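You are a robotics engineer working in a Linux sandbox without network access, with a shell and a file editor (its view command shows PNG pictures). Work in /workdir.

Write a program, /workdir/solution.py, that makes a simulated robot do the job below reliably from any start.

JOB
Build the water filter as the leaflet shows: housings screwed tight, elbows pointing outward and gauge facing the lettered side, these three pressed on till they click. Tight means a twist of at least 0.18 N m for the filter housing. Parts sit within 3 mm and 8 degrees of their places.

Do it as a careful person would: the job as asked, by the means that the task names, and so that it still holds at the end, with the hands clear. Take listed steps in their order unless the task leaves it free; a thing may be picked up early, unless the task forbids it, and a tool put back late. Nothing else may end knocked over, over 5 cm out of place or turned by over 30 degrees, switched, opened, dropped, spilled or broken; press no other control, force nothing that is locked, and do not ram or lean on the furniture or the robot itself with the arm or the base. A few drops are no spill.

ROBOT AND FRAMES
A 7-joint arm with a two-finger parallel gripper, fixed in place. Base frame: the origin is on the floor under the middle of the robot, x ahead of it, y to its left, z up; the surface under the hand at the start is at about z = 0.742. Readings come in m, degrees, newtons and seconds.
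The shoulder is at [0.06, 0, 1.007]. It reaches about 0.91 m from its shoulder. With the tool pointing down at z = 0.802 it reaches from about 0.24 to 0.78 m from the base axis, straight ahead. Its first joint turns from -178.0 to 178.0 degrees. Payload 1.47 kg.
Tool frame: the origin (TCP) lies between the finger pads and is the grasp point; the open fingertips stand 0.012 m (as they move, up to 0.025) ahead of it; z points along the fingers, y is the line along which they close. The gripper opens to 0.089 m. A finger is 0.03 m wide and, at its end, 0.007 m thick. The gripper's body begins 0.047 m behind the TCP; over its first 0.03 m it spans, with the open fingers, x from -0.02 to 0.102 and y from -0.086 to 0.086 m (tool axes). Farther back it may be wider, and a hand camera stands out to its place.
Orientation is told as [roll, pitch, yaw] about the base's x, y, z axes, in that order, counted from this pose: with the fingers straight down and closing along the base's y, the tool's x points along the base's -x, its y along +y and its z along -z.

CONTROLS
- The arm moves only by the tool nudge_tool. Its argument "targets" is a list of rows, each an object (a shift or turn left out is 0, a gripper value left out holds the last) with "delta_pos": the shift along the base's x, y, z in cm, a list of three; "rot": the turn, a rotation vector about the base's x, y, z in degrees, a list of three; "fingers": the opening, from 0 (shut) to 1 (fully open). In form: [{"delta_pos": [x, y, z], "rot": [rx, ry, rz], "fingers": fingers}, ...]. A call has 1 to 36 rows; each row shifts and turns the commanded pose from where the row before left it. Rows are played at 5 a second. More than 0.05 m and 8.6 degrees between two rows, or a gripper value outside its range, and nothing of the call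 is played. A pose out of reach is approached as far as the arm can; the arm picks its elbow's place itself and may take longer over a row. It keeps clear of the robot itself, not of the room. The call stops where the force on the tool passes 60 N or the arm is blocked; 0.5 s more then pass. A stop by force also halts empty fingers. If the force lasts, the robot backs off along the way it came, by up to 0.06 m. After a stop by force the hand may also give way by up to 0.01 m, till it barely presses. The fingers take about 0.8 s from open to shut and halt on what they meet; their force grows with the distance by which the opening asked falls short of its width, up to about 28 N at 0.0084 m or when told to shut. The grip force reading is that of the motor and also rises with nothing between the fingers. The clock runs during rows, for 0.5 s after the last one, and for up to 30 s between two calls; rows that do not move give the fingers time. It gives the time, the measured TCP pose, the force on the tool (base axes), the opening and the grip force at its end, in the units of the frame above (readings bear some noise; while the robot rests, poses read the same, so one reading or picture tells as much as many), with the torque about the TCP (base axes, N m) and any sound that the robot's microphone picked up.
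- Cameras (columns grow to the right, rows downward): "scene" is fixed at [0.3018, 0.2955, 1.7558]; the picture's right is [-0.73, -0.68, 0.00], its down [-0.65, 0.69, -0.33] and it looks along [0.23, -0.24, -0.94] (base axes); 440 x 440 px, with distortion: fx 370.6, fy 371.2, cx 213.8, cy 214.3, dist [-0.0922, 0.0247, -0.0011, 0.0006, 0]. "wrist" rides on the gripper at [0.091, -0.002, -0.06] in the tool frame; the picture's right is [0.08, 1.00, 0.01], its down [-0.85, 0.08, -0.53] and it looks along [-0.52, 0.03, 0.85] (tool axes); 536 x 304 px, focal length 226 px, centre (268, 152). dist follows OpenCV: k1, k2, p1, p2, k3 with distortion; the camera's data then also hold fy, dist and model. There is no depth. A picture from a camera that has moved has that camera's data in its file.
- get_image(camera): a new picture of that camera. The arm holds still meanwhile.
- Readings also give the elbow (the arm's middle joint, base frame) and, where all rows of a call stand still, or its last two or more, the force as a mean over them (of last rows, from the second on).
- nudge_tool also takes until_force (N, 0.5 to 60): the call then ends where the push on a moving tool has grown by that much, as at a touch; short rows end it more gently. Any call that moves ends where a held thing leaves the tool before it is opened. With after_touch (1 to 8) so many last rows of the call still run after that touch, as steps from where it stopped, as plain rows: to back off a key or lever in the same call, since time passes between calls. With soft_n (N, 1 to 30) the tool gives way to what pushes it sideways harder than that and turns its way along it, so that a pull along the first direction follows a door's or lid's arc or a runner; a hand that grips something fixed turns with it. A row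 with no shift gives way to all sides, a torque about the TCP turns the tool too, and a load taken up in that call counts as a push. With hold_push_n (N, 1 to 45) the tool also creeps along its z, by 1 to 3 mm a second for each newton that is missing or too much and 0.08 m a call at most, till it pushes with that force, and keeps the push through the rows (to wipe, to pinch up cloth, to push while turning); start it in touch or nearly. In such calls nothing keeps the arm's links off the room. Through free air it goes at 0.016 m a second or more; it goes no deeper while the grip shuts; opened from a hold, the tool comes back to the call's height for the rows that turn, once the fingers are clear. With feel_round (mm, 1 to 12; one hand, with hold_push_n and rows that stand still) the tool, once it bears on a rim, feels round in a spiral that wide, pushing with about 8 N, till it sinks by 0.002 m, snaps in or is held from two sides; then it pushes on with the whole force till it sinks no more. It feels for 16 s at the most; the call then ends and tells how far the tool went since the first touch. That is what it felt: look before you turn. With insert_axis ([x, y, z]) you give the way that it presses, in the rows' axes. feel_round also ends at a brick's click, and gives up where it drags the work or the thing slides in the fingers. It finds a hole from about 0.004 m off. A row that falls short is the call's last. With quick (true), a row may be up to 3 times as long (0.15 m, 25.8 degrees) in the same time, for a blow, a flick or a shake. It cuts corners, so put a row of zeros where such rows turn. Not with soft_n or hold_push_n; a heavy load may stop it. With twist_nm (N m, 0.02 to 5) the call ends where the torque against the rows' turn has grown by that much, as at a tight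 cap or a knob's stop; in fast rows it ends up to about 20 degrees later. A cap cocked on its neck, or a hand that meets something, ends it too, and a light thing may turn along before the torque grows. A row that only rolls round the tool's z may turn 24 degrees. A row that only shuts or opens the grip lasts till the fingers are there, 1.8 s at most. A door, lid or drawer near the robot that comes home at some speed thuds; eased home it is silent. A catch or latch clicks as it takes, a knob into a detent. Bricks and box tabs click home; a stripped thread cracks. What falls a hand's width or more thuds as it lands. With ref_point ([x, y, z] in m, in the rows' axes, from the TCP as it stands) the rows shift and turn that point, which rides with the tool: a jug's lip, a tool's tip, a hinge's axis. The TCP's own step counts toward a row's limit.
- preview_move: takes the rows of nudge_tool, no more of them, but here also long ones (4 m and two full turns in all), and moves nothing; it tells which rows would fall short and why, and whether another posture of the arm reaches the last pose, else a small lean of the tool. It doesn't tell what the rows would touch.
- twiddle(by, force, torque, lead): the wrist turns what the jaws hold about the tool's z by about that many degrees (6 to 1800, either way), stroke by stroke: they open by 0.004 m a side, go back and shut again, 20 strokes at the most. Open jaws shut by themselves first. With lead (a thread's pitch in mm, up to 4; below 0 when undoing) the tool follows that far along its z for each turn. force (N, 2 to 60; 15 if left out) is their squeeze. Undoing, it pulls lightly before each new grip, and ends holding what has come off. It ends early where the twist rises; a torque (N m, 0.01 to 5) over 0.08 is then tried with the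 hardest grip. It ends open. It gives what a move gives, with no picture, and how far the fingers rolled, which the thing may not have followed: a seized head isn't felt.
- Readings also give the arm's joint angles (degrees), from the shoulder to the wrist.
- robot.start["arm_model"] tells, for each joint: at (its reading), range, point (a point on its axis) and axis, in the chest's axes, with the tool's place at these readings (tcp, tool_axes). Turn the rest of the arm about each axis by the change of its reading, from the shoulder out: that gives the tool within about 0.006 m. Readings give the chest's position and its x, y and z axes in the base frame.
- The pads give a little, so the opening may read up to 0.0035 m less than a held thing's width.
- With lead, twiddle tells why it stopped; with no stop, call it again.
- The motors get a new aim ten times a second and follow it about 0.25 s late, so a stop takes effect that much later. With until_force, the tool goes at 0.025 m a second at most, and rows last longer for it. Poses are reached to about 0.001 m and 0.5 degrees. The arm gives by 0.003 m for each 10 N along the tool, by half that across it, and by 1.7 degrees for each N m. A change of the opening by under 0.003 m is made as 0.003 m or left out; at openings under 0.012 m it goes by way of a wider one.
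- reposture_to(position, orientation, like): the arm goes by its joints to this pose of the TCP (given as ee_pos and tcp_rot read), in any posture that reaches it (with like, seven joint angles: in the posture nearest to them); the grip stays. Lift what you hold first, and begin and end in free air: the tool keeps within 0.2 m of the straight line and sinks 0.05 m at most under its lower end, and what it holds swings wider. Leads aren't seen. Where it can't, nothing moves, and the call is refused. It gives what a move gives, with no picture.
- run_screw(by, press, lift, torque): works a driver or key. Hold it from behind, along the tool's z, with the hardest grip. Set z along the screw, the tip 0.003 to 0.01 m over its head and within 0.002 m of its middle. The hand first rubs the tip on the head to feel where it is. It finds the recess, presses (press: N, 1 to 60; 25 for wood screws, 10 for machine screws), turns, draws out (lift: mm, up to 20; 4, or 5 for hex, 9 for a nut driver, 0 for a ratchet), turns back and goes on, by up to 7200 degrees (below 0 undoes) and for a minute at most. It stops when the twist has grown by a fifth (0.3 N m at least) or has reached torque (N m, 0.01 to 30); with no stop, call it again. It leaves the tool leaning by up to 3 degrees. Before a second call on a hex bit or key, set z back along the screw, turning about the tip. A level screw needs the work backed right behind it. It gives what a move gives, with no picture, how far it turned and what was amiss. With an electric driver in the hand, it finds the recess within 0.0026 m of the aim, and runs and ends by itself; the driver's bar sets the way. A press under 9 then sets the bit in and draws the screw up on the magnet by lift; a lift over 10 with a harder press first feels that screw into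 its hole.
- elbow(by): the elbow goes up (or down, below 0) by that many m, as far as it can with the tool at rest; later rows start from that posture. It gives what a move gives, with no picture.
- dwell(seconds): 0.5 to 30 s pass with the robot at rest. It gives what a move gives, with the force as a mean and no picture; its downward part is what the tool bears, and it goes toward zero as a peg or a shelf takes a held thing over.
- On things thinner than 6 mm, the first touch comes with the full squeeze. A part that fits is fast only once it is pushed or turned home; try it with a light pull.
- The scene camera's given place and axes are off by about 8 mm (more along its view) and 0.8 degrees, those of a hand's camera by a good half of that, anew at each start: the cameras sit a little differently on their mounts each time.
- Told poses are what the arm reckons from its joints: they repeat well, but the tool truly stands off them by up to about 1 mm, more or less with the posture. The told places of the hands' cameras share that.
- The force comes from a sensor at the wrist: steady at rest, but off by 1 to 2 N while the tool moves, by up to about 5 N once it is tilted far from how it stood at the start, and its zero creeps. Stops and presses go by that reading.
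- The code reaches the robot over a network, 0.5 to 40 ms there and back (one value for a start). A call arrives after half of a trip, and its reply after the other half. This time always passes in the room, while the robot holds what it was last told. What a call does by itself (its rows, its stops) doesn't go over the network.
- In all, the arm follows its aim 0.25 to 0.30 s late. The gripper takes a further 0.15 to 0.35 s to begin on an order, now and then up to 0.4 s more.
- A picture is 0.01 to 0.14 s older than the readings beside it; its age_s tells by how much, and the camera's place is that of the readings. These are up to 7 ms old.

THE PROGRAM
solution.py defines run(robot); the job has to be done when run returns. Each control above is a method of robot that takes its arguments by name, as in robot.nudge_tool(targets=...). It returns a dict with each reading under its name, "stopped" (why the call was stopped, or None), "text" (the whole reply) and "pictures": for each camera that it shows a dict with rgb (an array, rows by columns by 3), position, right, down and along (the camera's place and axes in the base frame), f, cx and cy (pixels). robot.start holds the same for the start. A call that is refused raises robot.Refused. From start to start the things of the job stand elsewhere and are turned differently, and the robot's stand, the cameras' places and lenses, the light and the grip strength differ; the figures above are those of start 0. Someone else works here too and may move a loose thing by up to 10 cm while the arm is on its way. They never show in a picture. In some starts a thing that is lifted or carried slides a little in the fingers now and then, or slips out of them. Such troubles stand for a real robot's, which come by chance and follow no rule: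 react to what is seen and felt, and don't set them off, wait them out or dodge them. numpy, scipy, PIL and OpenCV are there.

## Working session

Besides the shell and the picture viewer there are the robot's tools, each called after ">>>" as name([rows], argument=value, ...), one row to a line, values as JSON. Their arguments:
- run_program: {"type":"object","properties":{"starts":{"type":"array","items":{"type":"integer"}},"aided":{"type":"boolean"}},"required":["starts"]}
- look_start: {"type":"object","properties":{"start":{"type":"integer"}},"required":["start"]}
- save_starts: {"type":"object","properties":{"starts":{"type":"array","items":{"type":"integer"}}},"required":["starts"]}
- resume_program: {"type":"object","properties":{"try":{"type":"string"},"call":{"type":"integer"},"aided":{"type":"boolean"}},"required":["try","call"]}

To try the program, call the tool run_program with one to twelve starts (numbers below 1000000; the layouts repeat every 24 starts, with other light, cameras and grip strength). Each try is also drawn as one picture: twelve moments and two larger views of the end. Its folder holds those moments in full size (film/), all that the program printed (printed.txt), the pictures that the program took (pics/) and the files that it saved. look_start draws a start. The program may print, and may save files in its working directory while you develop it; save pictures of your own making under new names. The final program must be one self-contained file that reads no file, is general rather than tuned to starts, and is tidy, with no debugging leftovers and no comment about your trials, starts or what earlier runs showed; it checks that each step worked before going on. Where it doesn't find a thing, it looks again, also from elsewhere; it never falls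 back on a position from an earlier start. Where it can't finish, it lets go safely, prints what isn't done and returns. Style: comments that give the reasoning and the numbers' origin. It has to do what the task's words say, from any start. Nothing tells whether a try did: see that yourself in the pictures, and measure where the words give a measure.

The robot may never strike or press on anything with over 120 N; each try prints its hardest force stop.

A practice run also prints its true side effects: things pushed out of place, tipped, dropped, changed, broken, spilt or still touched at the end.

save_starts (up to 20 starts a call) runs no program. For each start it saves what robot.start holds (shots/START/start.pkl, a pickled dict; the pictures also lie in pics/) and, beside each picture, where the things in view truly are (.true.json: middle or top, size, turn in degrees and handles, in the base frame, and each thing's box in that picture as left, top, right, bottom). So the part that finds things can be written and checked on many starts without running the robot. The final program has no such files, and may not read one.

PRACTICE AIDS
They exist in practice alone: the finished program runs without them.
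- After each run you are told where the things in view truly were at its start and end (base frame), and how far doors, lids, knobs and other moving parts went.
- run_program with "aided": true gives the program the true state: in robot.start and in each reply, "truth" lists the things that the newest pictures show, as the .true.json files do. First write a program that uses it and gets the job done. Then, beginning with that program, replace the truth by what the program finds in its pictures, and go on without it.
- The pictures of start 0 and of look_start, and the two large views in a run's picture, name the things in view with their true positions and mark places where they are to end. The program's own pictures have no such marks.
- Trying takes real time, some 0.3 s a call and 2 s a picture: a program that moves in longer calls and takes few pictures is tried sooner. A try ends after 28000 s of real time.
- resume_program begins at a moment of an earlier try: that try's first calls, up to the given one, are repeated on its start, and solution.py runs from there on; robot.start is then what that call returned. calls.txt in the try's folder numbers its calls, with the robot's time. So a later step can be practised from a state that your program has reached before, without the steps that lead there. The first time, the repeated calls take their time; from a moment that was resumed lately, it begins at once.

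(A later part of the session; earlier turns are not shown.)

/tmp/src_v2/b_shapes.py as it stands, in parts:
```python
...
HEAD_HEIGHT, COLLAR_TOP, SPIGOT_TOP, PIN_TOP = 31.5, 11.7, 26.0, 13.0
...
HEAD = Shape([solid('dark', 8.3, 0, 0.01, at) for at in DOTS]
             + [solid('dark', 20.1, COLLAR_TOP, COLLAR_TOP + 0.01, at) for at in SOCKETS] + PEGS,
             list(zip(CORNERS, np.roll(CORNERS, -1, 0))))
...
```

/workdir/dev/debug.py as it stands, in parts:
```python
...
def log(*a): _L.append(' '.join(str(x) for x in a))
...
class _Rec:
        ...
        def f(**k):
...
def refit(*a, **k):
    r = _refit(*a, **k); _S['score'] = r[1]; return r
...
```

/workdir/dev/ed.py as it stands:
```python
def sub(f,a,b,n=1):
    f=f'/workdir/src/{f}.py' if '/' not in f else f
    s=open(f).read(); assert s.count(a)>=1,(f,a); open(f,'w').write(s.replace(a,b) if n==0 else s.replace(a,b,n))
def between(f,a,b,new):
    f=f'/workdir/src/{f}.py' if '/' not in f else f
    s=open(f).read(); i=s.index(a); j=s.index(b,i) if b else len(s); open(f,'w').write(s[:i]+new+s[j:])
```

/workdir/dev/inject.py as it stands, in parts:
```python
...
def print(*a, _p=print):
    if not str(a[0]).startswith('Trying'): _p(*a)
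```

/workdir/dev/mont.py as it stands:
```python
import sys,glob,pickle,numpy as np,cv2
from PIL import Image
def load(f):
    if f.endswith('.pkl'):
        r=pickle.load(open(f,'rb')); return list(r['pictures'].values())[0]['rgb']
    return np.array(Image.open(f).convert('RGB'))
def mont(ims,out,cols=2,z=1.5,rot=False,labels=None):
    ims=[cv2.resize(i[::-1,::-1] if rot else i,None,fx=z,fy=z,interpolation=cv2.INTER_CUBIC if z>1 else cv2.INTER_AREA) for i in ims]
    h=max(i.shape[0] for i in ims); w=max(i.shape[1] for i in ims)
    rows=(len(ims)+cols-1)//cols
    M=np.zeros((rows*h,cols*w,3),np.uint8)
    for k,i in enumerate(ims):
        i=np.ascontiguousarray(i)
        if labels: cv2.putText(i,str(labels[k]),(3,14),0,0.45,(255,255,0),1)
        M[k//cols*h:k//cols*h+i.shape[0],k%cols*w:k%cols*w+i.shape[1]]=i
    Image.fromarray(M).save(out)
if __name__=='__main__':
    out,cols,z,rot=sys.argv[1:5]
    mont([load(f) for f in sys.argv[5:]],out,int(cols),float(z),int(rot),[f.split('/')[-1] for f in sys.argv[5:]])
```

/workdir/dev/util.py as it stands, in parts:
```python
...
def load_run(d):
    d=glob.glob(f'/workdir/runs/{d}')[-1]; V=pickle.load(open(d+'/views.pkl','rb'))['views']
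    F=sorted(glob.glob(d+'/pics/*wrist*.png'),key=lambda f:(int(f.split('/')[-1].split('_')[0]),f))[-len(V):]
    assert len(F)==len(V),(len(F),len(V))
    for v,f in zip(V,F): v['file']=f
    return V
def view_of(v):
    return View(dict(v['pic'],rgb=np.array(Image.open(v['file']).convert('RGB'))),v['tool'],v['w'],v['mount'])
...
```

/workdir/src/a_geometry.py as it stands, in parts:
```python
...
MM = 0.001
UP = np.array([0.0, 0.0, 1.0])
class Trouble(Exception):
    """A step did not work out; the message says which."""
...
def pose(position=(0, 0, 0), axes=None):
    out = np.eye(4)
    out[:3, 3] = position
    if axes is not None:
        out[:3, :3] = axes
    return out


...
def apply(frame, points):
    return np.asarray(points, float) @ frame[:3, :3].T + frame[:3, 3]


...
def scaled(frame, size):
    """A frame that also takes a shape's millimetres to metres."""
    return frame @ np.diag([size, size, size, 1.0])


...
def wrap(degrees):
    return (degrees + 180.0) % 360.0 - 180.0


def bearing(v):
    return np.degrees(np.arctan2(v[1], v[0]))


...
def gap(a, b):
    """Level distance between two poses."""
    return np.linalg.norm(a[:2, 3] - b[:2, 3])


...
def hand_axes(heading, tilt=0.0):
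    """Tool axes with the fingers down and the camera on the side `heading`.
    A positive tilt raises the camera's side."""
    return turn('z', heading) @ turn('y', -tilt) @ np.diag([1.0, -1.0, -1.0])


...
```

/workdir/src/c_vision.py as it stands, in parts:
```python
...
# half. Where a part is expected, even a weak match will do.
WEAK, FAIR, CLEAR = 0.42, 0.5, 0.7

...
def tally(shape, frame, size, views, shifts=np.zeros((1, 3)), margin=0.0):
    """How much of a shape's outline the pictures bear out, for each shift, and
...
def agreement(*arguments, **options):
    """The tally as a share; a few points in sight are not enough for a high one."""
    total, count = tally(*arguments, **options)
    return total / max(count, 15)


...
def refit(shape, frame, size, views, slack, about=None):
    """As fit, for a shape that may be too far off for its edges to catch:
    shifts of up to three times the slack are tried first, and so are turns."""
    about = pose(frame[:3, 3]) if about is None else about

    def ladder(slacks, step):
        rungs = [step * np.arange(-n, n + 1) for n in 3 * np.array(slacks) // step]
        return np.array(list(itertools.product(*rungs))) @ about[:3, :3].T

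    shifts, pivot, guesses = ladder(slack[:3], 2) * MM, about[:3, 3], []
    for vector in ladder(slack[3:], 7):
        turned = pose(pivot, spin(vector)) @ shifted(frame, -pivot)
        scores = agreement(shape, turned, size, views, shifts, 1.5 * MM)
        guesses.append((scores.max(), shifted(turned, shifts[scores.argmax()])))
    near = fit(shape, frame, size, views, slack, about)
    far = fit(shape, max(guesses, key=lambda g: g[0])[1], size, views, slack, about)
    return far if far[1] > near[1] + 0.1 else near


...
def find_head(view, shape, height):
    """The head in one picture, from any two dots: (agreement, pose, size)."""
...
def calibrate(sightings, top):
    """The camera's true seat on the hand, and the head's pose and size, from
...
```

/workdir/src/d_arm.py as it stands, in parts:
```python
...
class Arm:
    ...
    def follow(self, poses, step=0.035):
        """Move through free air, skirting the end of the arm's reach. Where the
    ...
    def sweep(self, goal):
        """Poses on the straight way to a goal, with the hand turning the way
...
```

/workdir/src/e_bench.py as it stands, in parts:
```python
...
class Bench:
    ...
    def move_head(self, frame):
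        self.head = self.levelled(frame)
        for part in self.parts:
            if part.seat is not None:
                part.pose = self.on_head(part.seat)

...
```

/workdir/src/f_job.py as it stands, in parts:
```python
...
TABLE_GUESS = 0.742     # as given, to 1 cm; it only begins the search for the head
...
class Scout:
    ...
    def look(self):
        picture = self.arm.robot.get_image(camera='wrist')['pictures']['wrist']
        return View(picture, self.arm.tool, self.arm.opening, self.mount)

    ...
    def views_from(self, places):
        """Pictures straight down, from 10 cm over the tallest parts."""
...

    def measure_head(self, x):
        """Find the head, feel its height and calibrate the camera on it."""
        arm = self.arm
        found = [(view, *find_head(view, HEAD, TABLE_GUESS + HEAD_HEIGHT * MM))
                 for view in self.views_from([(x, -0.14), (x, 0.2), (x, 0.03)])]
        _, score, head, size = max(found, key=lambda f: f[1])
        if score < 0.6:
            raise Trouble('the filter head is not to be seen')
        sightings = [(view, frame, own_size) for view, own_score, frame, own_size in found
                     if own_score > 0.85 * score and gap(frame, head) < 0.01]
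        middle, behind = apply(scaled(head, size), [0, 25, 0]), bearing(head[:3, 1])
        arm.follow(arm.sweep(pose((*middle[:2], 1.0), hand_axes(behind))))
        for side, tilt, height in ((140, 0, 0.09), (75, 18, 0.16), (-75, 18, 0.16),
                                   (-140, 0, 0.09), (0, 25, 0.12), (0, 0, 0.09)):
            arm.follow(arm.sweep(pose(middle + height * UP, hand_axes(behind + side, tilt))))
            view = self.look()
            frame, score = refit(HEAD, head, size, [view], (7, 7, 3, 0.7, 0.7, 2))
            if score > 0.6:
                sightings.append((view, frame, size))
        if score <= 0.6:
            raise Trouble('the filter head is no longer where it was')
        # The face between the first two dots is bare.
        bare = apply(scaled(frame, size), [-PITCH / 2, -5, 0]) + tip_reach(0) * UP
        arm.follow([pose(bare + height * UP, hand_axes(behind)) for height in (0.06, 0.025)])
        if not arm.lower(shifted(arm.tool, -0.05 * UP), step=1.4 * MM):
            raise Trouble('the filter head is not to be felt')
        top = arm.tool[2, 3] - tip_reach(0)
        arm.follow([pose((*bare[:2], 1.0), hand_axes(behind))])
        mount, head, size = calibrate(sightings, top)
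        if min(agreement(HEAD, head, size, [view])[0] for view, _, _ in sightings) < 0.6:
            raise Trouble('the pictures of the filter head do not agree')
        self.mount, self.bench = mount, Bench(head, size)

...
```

View /workdir/tmp/m.png

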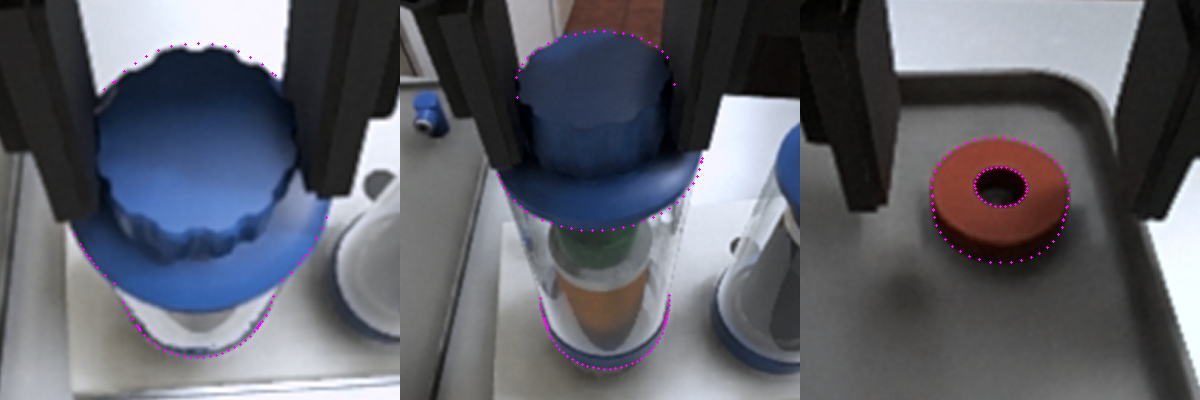

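```bash
cd /workdir && python - <<'E'
import sys; sys.path.insert(0,'dev')
from ed import *
sub('c_vision','''    return far if far[1] > near[1] + 0.1 else near
''','''    # A higher share alone may come from a pose that merely hides what doesn't match.
    gain = tally(shape, far[0], size, views)[0] - tally(shape, near[0], size, views)[0]
    return far if far[1] > near[1] + 0.1 and gain[0] > 0 else near
''')
between('f_job','    def measure_head(self, x):','        # The face between','''    def measure_head(self, x):
        """Find the head, feel its height and calibrate the camera on it."""
        def sight(view, head, size):    # with the slack of an uncalibrated camera
            return refit(HEAD, head, size, [view], (7, 7, 3, 0.7, 0.7, 2))

        arm = self.arm
        views = self.views_from([(x, -0.14), (x, 0.2), (x, 0.03)])
        found = [find_head(view, HEAD, TABLE_GUESS + HEAD_HEIGHT * MM) for view in views]
        guesses = [(head, size) for score, head, size in found if score > GOOD]
        if not guesses:
            raise Trouble('the filter head is not to be seen')
        # One picture may be off by a whole socket; the others then disagree.
        head, size = max(guesses, key=lambda guess: sum(sight(view, *guess)[1] for view in views))
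        middle, behind = apply(scaled(head, size), [0, 25, 0]), bearing(head[:3, 1])
        arm.follow(arm.sweep(pose((*middle[:2], 1.0), hand_axes(behind))))
        for side, tilt, height in ((140, 0, 0.09), (75, 18, 0.16), (-75, 18, 0.16),
                                   (-140, 0, 0.09), (0, 25, 0.12), (0, 0, 0.09)):
            arm.follow(arm.sweep(pose(middle + height * UP, hand_axes(behind + side, tilt))))
            views.append(self.look())
        fits = [(view, *sight(view, head, size)) for view in views]
        sightings = [(view, frame, size) for view, frame, score in fits if score > CLEAR]
        _, frame, score = fits[-1]
        if score <= CLEAR or len(sightings) < 6:
            raise Trouble('the filter head is not where it seemed to be')
''')
sub('f_job',"for view, _, _ in sightings) < 0.6:","for view, _, _ in sightings) < GOOD:")
sub('f_job',"""        if score < 0.6:
            raise Trouble('the filter head is not to be seen')""","""        if score < GOOD:
            raise Trouble('the filter head is not to be seen')""")
sub('f_job','''        if score < 0.6:
            raise Trouble('the filter head is no longer where it was')
        if gap(frame, bench.head) < 2 * MM:     # within one picture's error
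            frame = 0.65 * frame + 0.35 * bench.head
        bench.move_head(frame)
''','''        stayed = gap(frame, bench.head) < 2 * MM    # within one picture's error
        if score < (WEAK if stayed else GOOD):
            raise Trouble('the filter head is no longer where it was')
        bench.move_head(0.65 * frame + 0.35 * bench.head if stayed else frame)
''')
sub('c_vision','WEAK, FAIR, CLEAR = 0.42, 0.5, 0.7','WEAK, FAIR, GOOD, CLEAR = 0.42, 0.5, 0.6, 0.7')
E
cat > dev/t21.py <<'E'
# replay of measure_head on recorded pictures; yaw errors of push fits on their seats
from util import *
import re
Y=[]
for d in sorted(glob.glob('runs/02[28]*')+glob.glob('runs/030*')):
    V=load_run(d[5:]); W=[view_of(v) for v in V[:9]]; ref=next(v for v in V if v['head'] is not None); t0=time.process_time()
    sight=lambda w,h,s: refit(HEAD,h,s,[w],(7,7,3,.7,.7,2))
    G=[(h,s) for sc,h,s in (find_head(w,HEAD,TABLE_GUESS+HEAD_HEIGHT*MM) for w in W[:3]) if sc>GOOD]; sums=[sum(sight(w,*g)[1] for w in W[:3]) for g in G]; h,s=G[np.argmax(sums)]
    F=[(w,*sight(w,h,s)) for w in W]; S=[(w,f,s) for w,f,sc in F if sc>CLEAR]; m,h,s=calibrate(S,ref['head'][2,3])
    print(d[-2:],np.round(sums,2),len(S),'min %.2f'%min(f[2] for f in F[3:]),'%.2f'%min(agreement(HEAD,h,s,[w])[0] for w,_,_ in S),'dm %.1f dh %.1f'%(abs(m-ref['mount'])[:3,3].max()*1e3,gap(h,ref['head'])*1e3))
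    for m in re.finditer(r'seat v(\d+) (\w+ (?:elbow|gauge)) .*ERR \[(.*?)\]',open(d+'/log.txt').read()):
        T={t['name']:t['yaw'] for t in V[int(m[1])]['truth']}; E=[v for v in V if {m[2],'filter head'}<={t['name'] for t in v['truth']}][-1]; U={t['name']:t['yaw'] for t in E['truth']}
        Y.append((m[2],float(m[3].split()[-1]),wrap(T[m[2]]-T['filter head']),wrap(U[m[2]]-U['filter head'])))
for n in {y[0] for y in Y}: a=np.array([y[1:] for y in Y if y[0]==n]); a[:,2]-=a[:,1]; print(n,'est.err, true, turned later: mean',a.mean(0),'sd',a.std(0),'max',abs(a).max(0))
E
python dev/t21.py
```

```text
24 [2.78 2.78 2.78] 9 min 0.95 0.91 dm 0.2 dh 0.0
25 [2.85 2.85 2.85] 9 min 0.95 0.94 dm 0.1 dh 0.0
26 [2.72 2.72 2.72] 9 min 0.93 0.89 dm 0.0 dh 0.0
27 [2.84 2.84 2.84] 9 min 0.96 0.93 dm 0.0 dh 0.0
28 [2.92 1.61 2.92] 9 min 0.95 0.96 dm 0.2 dh 0.0
29 [2.76 2.77] 9 min 0.94 0.83 dm 0.1 dh 0.0
30 [2.67 2.67] 9 min 0.94 0.82 dm 0.0 dh 0.0
31 [2.83 2.82 2.83] 9 min 0.96 0.90 dm 0.1 dh 0.1
32 [2.79 2.79 2.79] 9 min 0.92 0.92 dm 0.0 dh 0.0
33 [2.65 2.65 2.65] 9 min 0.93 0.87 dm 0.0 dh 0.0
34 [2.84 2.84 2.84] 9 min 0.97 0.92 dm 0.0 dh 0.0
35 [2.89 2.89 2.89] 9 min 0.97 0.94 dm 0.0 dh 0.0
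48 [2.84 2.83 2.84] 9 min 0.96 0.93 dm 0.2 dh 0.1
49 [2.76 2.76 2.76] 9 min 0.92 0.91 dm 0.0 dh 0.0
50 [2.68 2.69 2.69] 9 min 0.92 0.87 dm 0.0 dh 0.0
51 [2.76 2.75 2.76] 9 min 0.96 0.88 dm 0.0 dh 0.0
52 [2.78 1.96 2.78] 9 min 0.77 0.78 dm 0.1 dh 0.0
53 [2.81 2.81 2.82] 9 min 0.90 0.88 dm 0.0 dh 0.0
54 [2.71 2.71 2.71] 9 min 0.93 0.87 dm 0.0 dh 0.0
55 [2.71 2.71 2.71] 9 min 0.91 0.87 dm 0.1 dh 0.0
56 [2.71 2.71 2.71] 9 min 0.86 0.87 dm 0.1 dh 0.0
57 [2.69 2.68 2.69] 9 min 0.92 0.88 dm 0.0 dh 0.0
58 [2.76 2.75 2.76] 9 min 0.93 0.90 dm 0.0 dh 0.0
59 [2.88 2.88 2.88] 9 min 0.95 0.95 dm 0.0 dh 0.0
13 [2.77 1.41 2.78] 9 min 0.92 0.88 dm 0.2 dh 0.0
14 [2.81 1.33 2.8 ] 9 min 0.91 0.87 dm 0.1 dh 0.0
15 [2.71 2.71 2.71] 9 min 0.94 0.90 dm 0.4 dh 0.1
18 [2.79 2.38 2.79] 9 min 0.93 0.89 dm 0.2 dh 0.1
21 [2.64 2.64] 9 min 0.90 0.78 dm 0.1 dh 0.1
22 [2.91 2.9  2.9 ] 9 min 0.94 0.94 dm 0.1 dh 0.0
23 [2.92 2.92 2.92] 9 min 0.95 0.95 dm 0.0 dh 0.0
outlet elbow est.err, true, turned later: mean [ 0.56 -1.   -0.03] sd [1.02 1.06 0.31] max [2.4 3.  1. ]
inlet elbow est.err, true, turned later: mean [-1.22  0.73  0.03] sd [0.47 1.18 0.18] max [2.3 5.  1. ]
pressure gauge est.err, true, turned later: mean [-0.12  0.1   0.  ] sd [0.5  0.54 0.  ] max [1.2 1.  0. ]
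```

```bash
cd /workdir && cat dev/build.sh && dev/build.sh && python dev/lint.py; wc -l solution.py src/*; awk 'length>100' solution.py | wc -l
```

```text
#!/bin/sh
cd /workdir; cat src/*.py > solution.py; for f in "$@"; do cat dev/$f.py >> solution.py; done; python -c "import solution"
  2005 solution.py
   116 src/a_geometry.py
   240 src/b_shapes.py
   422 src/c_vision.py
   233 src/d_arm.py
   349 src/e_bench.py
   645 src/f_job.py
  4010 total
0
```

```bash
cd /workdir && cat src/a_geometry* src/b_shapes*
```

```text
"""Builds the three-stage water filter in the order of its leaflet: seat washers,
cartridges by the colours of the head's dots, end caps, housings screwed tight,
then both elbows and the gauge pressed on till they click.

Everything is found by the hand camera, which is first calibrated on the head.
Each part is a small model of cylinders whose outline is fitted to the pictures:
on its tray, in the fingers and on its seat. A relief of the table decides on
grips and on the height of each way. When a check fails, the hand is emptied,
the table is looked over, and the step goes on from what is seen.
"""
import contextlib
import functools
import itertools
from collections import namedtuple
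from dataclasses import dataclass

import cv2
import numpy as np
from scipy import ndimage
from scipy.optimize import least_squares
from scipy.spatial.transform import Rotation

MM = 0.001
UP = np.array([0.0, 0.0, 1.0])


class Trouble(Exception):
    """A step did not work out; the message says which."""


class OutOfReach(Trouble):
    """The arm was stretched, or a joint came to its end."""


# ---------------------------------------------------------------- geometry

def pose(position=(0, 0, 0), axes=None):
    out = np.eye(4)
    out[:3, 3] = position
    if axes is not None:
        out[:3, :3] = axes
    return out


def turn(axis, degrees):
    return Rotation.from_euler(axis, degrees, degrees=True).as_matrix()


def spin(vector):
    return Rotation.from_rotvec(vector, degrees=True).as_matrix()


def turn_between(a, b):
    """The rotation vector (degrees, base axes) that takes pose a to pose b."""
    return Rotation.from_matrix(b[:3, :3] @ a[:3, :3].T).as_rotvec(degrees=True)


def apply(frame, points):
    return np.asarray(points, float) @ frame[:3, :3].T + frame[:3, 3]


def shifted(frame, shift):
    return pose(shift) @ frame


def yawed(frame, degrees):
    return frame @ pose(axes=turn('z', degrees))


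def scaled(frame, size):
    """A frame that also takes a shape's millimetres to metres."""
    return frame @ np.diag([size, size, size, 1.0])


def circle(radius, height, count):
    a = np.linspace(0, 2 * np.pi, count, endpoint=False)
    return np.c_[radius * np.cos(a), radius * np.sin(a), np.full(count, height)]


def unit(v):
    return v / np.maximum(np.linalg.norm(v, axis=-1, keepdims=True), 1e-12)


def wrap(degrees):
    return (degrees + 180.0) % 360.0 - 180.0


def bearing(v):
    return np.degrees(np.arctan2(v[1], v[0]))


def lean(frame):
    """Degrees between a frame's z and the vertical."""
    return np.degrees(np.arccos(np.clip(frame[2, 2], -1, 1)))


def gap(a, b):
    """Level distance between two poses."""
    return np.linalg.norm(a[:2, 3] - b[:2, 3])


def close(a, b, distance, degrees):
    return gap(a, b) < distance and np.linalg.norm(turn_between(a, b)) < degrees


def hand_axes(heading, tilt=0.0):
    """Tool axes with the fingers down and the camera on the side `heading`.
    A positive tilt raises the camera's side."""
    return turn('z', heading) @ turn('y', -tilt) @ np.diag([1.0, -1.0, -1.0])


def heading_of(tool):
    """The camera's side, taken from the closing line, which stays level."""
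    return wrap(bearing(tool[:3, 1]) + 90.0)


# ------------------------------------------------------------------ shapes
# Every part is a few cylinders. The sizes are millimetres, measured on a kit
# whose sockets are 85 mm apart. A kit is larger or smaller as a whole, so the
# socket spacing that the camera finds scales all of them. A part's origin is
# the middle of its foot, z is up, and x is where a spout or a dial points.

Solid = namedtuple('Solid', 'colour radius low high bore frame')

# Where two colours meet, the earlier one in this list describes the edge.
# 'hidden' only covers other things; 'pale' is white in shade, which may look
# brighter or darker than its ground; 'dark' is a mark on the head, and 'bevel'
# one of the head's rounded edges.
COLOURS = ['hidden', 'hole', 'dark', 'red', 'green', 'blue', 'orange', 'brass', 'cream',
           'black', 'white', 'pale', 'bevel', 'none']
HIDDEN, NONE = COLOURS.index('hidden'), COLOURS.index('none')


def solid(colour, radius, low, high, at=(0, 0, 0), level=False, bore=0.0):
    """A cylinder or tube, upright or (level) along x."""
    return Solid(COLOURS.index(colour), radius, low, high, bore,
                 pose(at, turn('y', 90 if level else 0)))


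def inside_circle(start, way, radius):
    """The stretch of each ray that lies within `radius` of the z axis."""
    a = (way[:, :2] ** 2).sum(1) + 1e-12
    b = way[:, :2] @ start[:2]
    square = b * b - a * (start[:2] @ start[:2] - radius ** 2)
    root = np.where(square > 0, np.sqrt(abs(square)), -np.inf)
    return (-b - root) / a, (-b + root) / a


def contours(s, eye):
    """Points about 2.5 mm apart on a solid's rims and flanks, with tangents."""
    axes = s.frame[:3, :3]
    flat = s.high - s.low < 0.5
    for r, z in itertools.product({s.radius, s.bore or s.radius},
                                  {s.high, s.high if flat else s.low}):
        rim = circle(r, z, max(32, int(2.5 * r)))
        yield apply(s.frame, rim), unit(np.cross(UP, rim)) @ axes.T
    e = (eye - s.frame[:3, 3]) @ axes
    half = np.arccos(min(1.0, s.radius / np.hypot(e[0], e[1])))
    z = np.arange(s.low + 1, s.high - 0.5, 2.5)
    for a in np.arctan2(e[1], e[0]) + np.array([-half, half]):
        foot = s.radius * np.array([np.cos(a), np.sin(a), 0])
        yield apply(s.frame, foot + np.outer(z, UP)), np.tile(axes[:, 2], (len(z), 1))


class Shape:
    """Solids and straight edges, and the outline that they show to an eye."""

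    def __init__(self, solids, lines=()):
        self.solids, self.lines = list(solids), lines

    def colour_at(self, eye, points):
        """The first colour met on the ray from the eye through each point."""
        nearest = np.full(len(points), np.inf)
        colour = np.full(len(points), NONE)
        for s in self.solids:
            start = (eye - s.frame[:3, 3]) @ s.frame[:3, :3]
            way = (points - eye) @ s.frame[:3, :3] + 1e-9
            ends = (np.array([[s.low], [s.high]]) - start[2]) / way[:, 2]
            enter, leave = inside_circle(start, way, s.radius)
            enter = np.maximum(enter, ends.min(0))
            leave = np.minimum(leave, ends.max(0))
            if s.bore:
                first, last = inside_circle(start, way, s.bore)
                enter = np.where((first < enter) & (enter < last), last, enter)
            if s.colour == HIDDEN:
                leave = np.minimum(leave, 1)        # it only counts in front
            hit = (enter < leave) & (enter < nearest)
            nearest[hit], colour[hit] = enter[hit], s.colour
        return colour

    def outline(self, eye):
        """Where the colour changes as seen from the eye: points, directions
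        out of the describing colour, and that colour."""
        points, tangents = map(np.vstack, zip(*(
            contour for s in self.solids if s.colour != HIDDEN for contour in contours(s, eye))))
        out = unit(np.cross(tangents, points - eye))
        a, b = self.colour_at(eye, np.vstack([points - 0.1 * out,
                                              points + 0.1 * out])).reshape(2, -1)
        out[b < a] *= -1
        colour = np.minimum(a, b)
        keep = (a != b) & (colour != HIDDEN)
        parts = [(points[keep], out[keep], colour[keep])]
        for start, end in self.lines:
            line = np.linspace(start, end, int(np.linalg.norm(end - start) / 6))[1:-1]
            line = line[self.colour_at(eye, line) == NONE]
            parts.append((line, unit(np.cross(end - start, line - eye)),
                          np.full(len(line), COLOURS.index('bevel'))))
        return [np.concatenate(column) for column in zip(*parts)]

    def hull(self):
        """Points all over the solids' flanks, in rings at most 4 mm apart."""
        return np.vstack([apply(s.frame, circle(s.radius, z, 24)) for s in self.solids
                          for z in np.linspace(s.low, s.high, int(s.high - s.low) // 4 + 2)])

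    def covered_by(self, others):
        """This shape among other (shape, frame in this one's) that hide it."""
        covers = [s._replace(colour=HIDDEN, radius=s.radius + 1, bore=max(s.bore - 1, 0),
                             frame=frame @ s.frame)
                  for shape, frame in others for s in shape.solids]
        return Shape(self.solids + covers, self.lines)


# The head: origin at the middle dot on its top face; seen from the lettered
# side, x runs to the right and y away, toward the sockets.
PITCH = 85.0
DOTS = np.array([[-PITCH, 0, 0], [0, 0, 0], [PITCH, 0, 0]])
SOCKETS = DOTS + [0, 41.5, 0]
INLET_PIN, GAUGE_PIN, OUTLET_PIN = PINS = np.array(
    [[-123.5, -15.7, 0], [42.5, -17.7, 0], [123.5, -15.7, 0]])
CORNERS = np.array([[-141.5, -35.2, 0], [141.5, -35.2, 0],
                    [141.5, 81.6, 0], [-141.5, 81.6, 0]])
HEAD_HEIGHT, COLLAR_TOP, SPIGOT_TOP, PIN_TOP = 31.5, 11.7, 26.0, 13.0
TRAY_FLOOR, TRAY_RIM = 4 * MM, 14 * MM      # over the table, for any kit

PEGS = ([solid('hidden', 6.5, 0, SPIGOT_TOP, at) for at in SOCKETS]
        + [solid('hidden', 5, 0, PIN_TOP, at) for at in PINS])
FITTINGS = Shape(PEGS + [solid('hidden', 23, 0, COLLAR_TOP, at, bore=20.1) for at in SOCKETS])
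# A collar's mouth shows as a shaded disc in a bright rim.
HEAD = Shape([solid('dark', 8.3, 0, 0.01, at) for at in DOTS]
             + [solid('dark', 20.1, COLLAR_TOP, COLLAR_TOP + 0.01, at) for at in SOCKETS] + PEGS,
             list(zip(CORNERS, np.roll(CORNERS, -1, 0))))

UPRIGHT, ON_SIDE, UPSIDE_DOWN = np.eye(3), turn('x', 90), turn('x', 180)


@dataclass(eq=False)
class Kind:
    name: str
    shape: Shape
    keys: list              # (colour, point) pairs by which it is first noticed
    rests: list             # the ways in which it can lie, other than upright
    tips: float             # the fingertips' height over its foot when it stands
    waist: float            # where along its axis it is taken when it lies
    peg: float              # how far over its seat it meets what it goes onto
    short: float = 0.0      # how far over its seat the fingers leave it
    hollow: float = 0.0     # the height of what comes to stand inside it
    side: float = None      # unless it is round: the camera's side when it is mounted
    twin: np.ndarray = None     # a turn after which it has nearly the same silhouette

    @property
    def height(self):
        return self.shape.hull[:, 2].max()

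    @property
    def entry(self):
        """From how far over its seat it goes straight down."""
        return max(self.peg, self.hollow) + 14

    @property
    def yaw_slack(self):
        return 0 if self.side is None else 6


def cartridge(name, colour, lid='pale'):
    shape = Shape([solid('hole', 6.5, -0.1, 0), solid('pale', 18.4, 0, 7),
                   solid(colour, 18, 7, 77.2), solid('pale', 18.4, 77.2, 83.7),
                   solid(lid, 18.5, 83.7, 83.8), solid(lid, 7.4, 83.8, 92.5)])
    keys = [('white', (0, 0, 84))] + [(colour, (0, 0, 40))] * (colour != 'pale')
    return Kind(name, shape, keys, [ON_SIDE], tips=55, waist=55, peg=17,
                twin=pose((0, 0, 84), UPSIDE_DOWN))


def elbow(name, body, lid, side):
    # Held from spout to back: gripped across the spout, the hand would
    # stand where the end housing is.
    shape = Shape([solid(body, 10.15, 0, 32.2), solid(lid, 9.55, 32.2, 32.8),
                   solid(body, 7.65, 5, 19.8, (0, 0, 23.5), level=True)])
    return Kind(name, shape, [(lid, (0, 0, 28))], [ON_SIDE, ON_SIDE.T],
                tips=12, waist=18, peg=PIN_TOP, short=1.6, side=side)


WASHER = Kind('seat washer', Shape([solid('red', 16.5, 0.3, 8.5), solid('hole', 6.3, 8.5, 8.6)]),
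              [('red', (11, 0, 4.5))], [turn('x', 30), turn('x', 60), ON_SIDE],
              tips=1.5, waist=9, peg=SPIGOT_TOP, short=COLLAR_TOP - 1.5)
CAP = Kind('end cap', Shape([solid('hole', 7.6, -0.1, 0), solid('green', 13.75, 0, 12.4),
                             solid('green', 12.8, 12.4, 13.4)]),
           [('green', (0, 0, 7))], [turn('x', 30), ON_SIDE],
           tips=2.5, waist=10, peg=8, twin=pose((0, 0, 13.4), UPSIDE_DOWN))
HOUSING = Kind('filter housing',
               Shape([solid('blue', 29, 0, 15), solid('hidden', 27, 15, 110.5),
                      solid('blue', 28, 110.5, 114.5), solid('blue', 23, 114.5, 117),
                      solid('blue', 18.4, 117, 132.7)]),
               [('blue', (0, 0, 120))], [ON_SIDE],
               tips=120, waist=75, peg=12, short=7, hollow=107)
GAUGE = Kind('pressure gauge',
             Shape([solid('brass', 11.4, 0, 17),
                    solid('black', 19.5, -8.9, 8.9, (0, 0, 38.5), level=True),
                    solid('white', 17.7, 8.9, 9, (0, 0, 38.5), level=True)]),
             [('black', (-4, 0, 52)), ('brass', (0, 0, 7))],
             [turn('y', 92), turn('y', -92), turn('x', 78), turn('x', -78)],
             tips=22, waist=36, peg=PIN_TOP, short=1.6, side=0, twin=pose(axes=turn('z', 180)))
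ANY_CARTRIDGE = cartridge('cartridge', 'pale', 'white')
CARTRIDGES = {'cream': cartridge('sediment cartridge', 'cream'),
              'black': cartridge('carbon cartridge', 'black'),
              'orange': cartridge('softener cartridge', 'orange')}
INLET = elbow('inlet elbow', 'blue', 'blue', 90)
OUTLET = elbow('outlet elbow', 'pale', 'white', -90)


# The hand, in metres and tool axes.
WIDEST, HALF_FINGER = 0.089, 0.015


def tip_reach(opening):
    """How far the fingertips stand ahead of the TCP. They swing on 55 mm
    links, from the given 12 mm when open to 25 mm when shut."""
    return np.sqrt(0.055 ** 2 - (opening / 2 - 0.009) ** 2) - 0.030


def finger_boxes(opening):
    """Two corners each of the fingers' ends, their shanks and their links."""
    x, y, z = HALF_FINGER, opening / 2, tip_reach(opening)
    one = np.array([[[-x, y, z - 0.014], [x, y + 0.007, z]],
                    [[-x, y, z - 0.045], [x, y + 0.014, z - 0.014]],
                    [[-0.02, y, -0.06], [0.02, y + 0.042, z - 0.042]]])
    return np.vstack([one, one * [1, -1, 1]])


def fingertips(opening):
    """The eight corners of each finger's end."""
    return [list(itertools.product(*box.T)) for box in finger_boxes(opening)[::3]]


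@functools.lru_cache(64)
def hand_points(opening):
    """Points that fill the fingers, the body with its camera, and the wrist."""
    body = [[-0.02, -0.086, -0.077], [0.102, 0.086, -0.044]]
    wrist = [[-0.04, -0.05, -0.29], [0.06, 0.05, -0.077]]
    points = []
    for low, high in [*finger_boxes(opening), np.array(body), np.array(wrist)]:
        counts = np.clip(abs(high - low) // 0.007 + 1, 2, 9).astype(int)
        points += itertools.product(*map(np.linspace, low, high, counts))
    return np.array(points)
```

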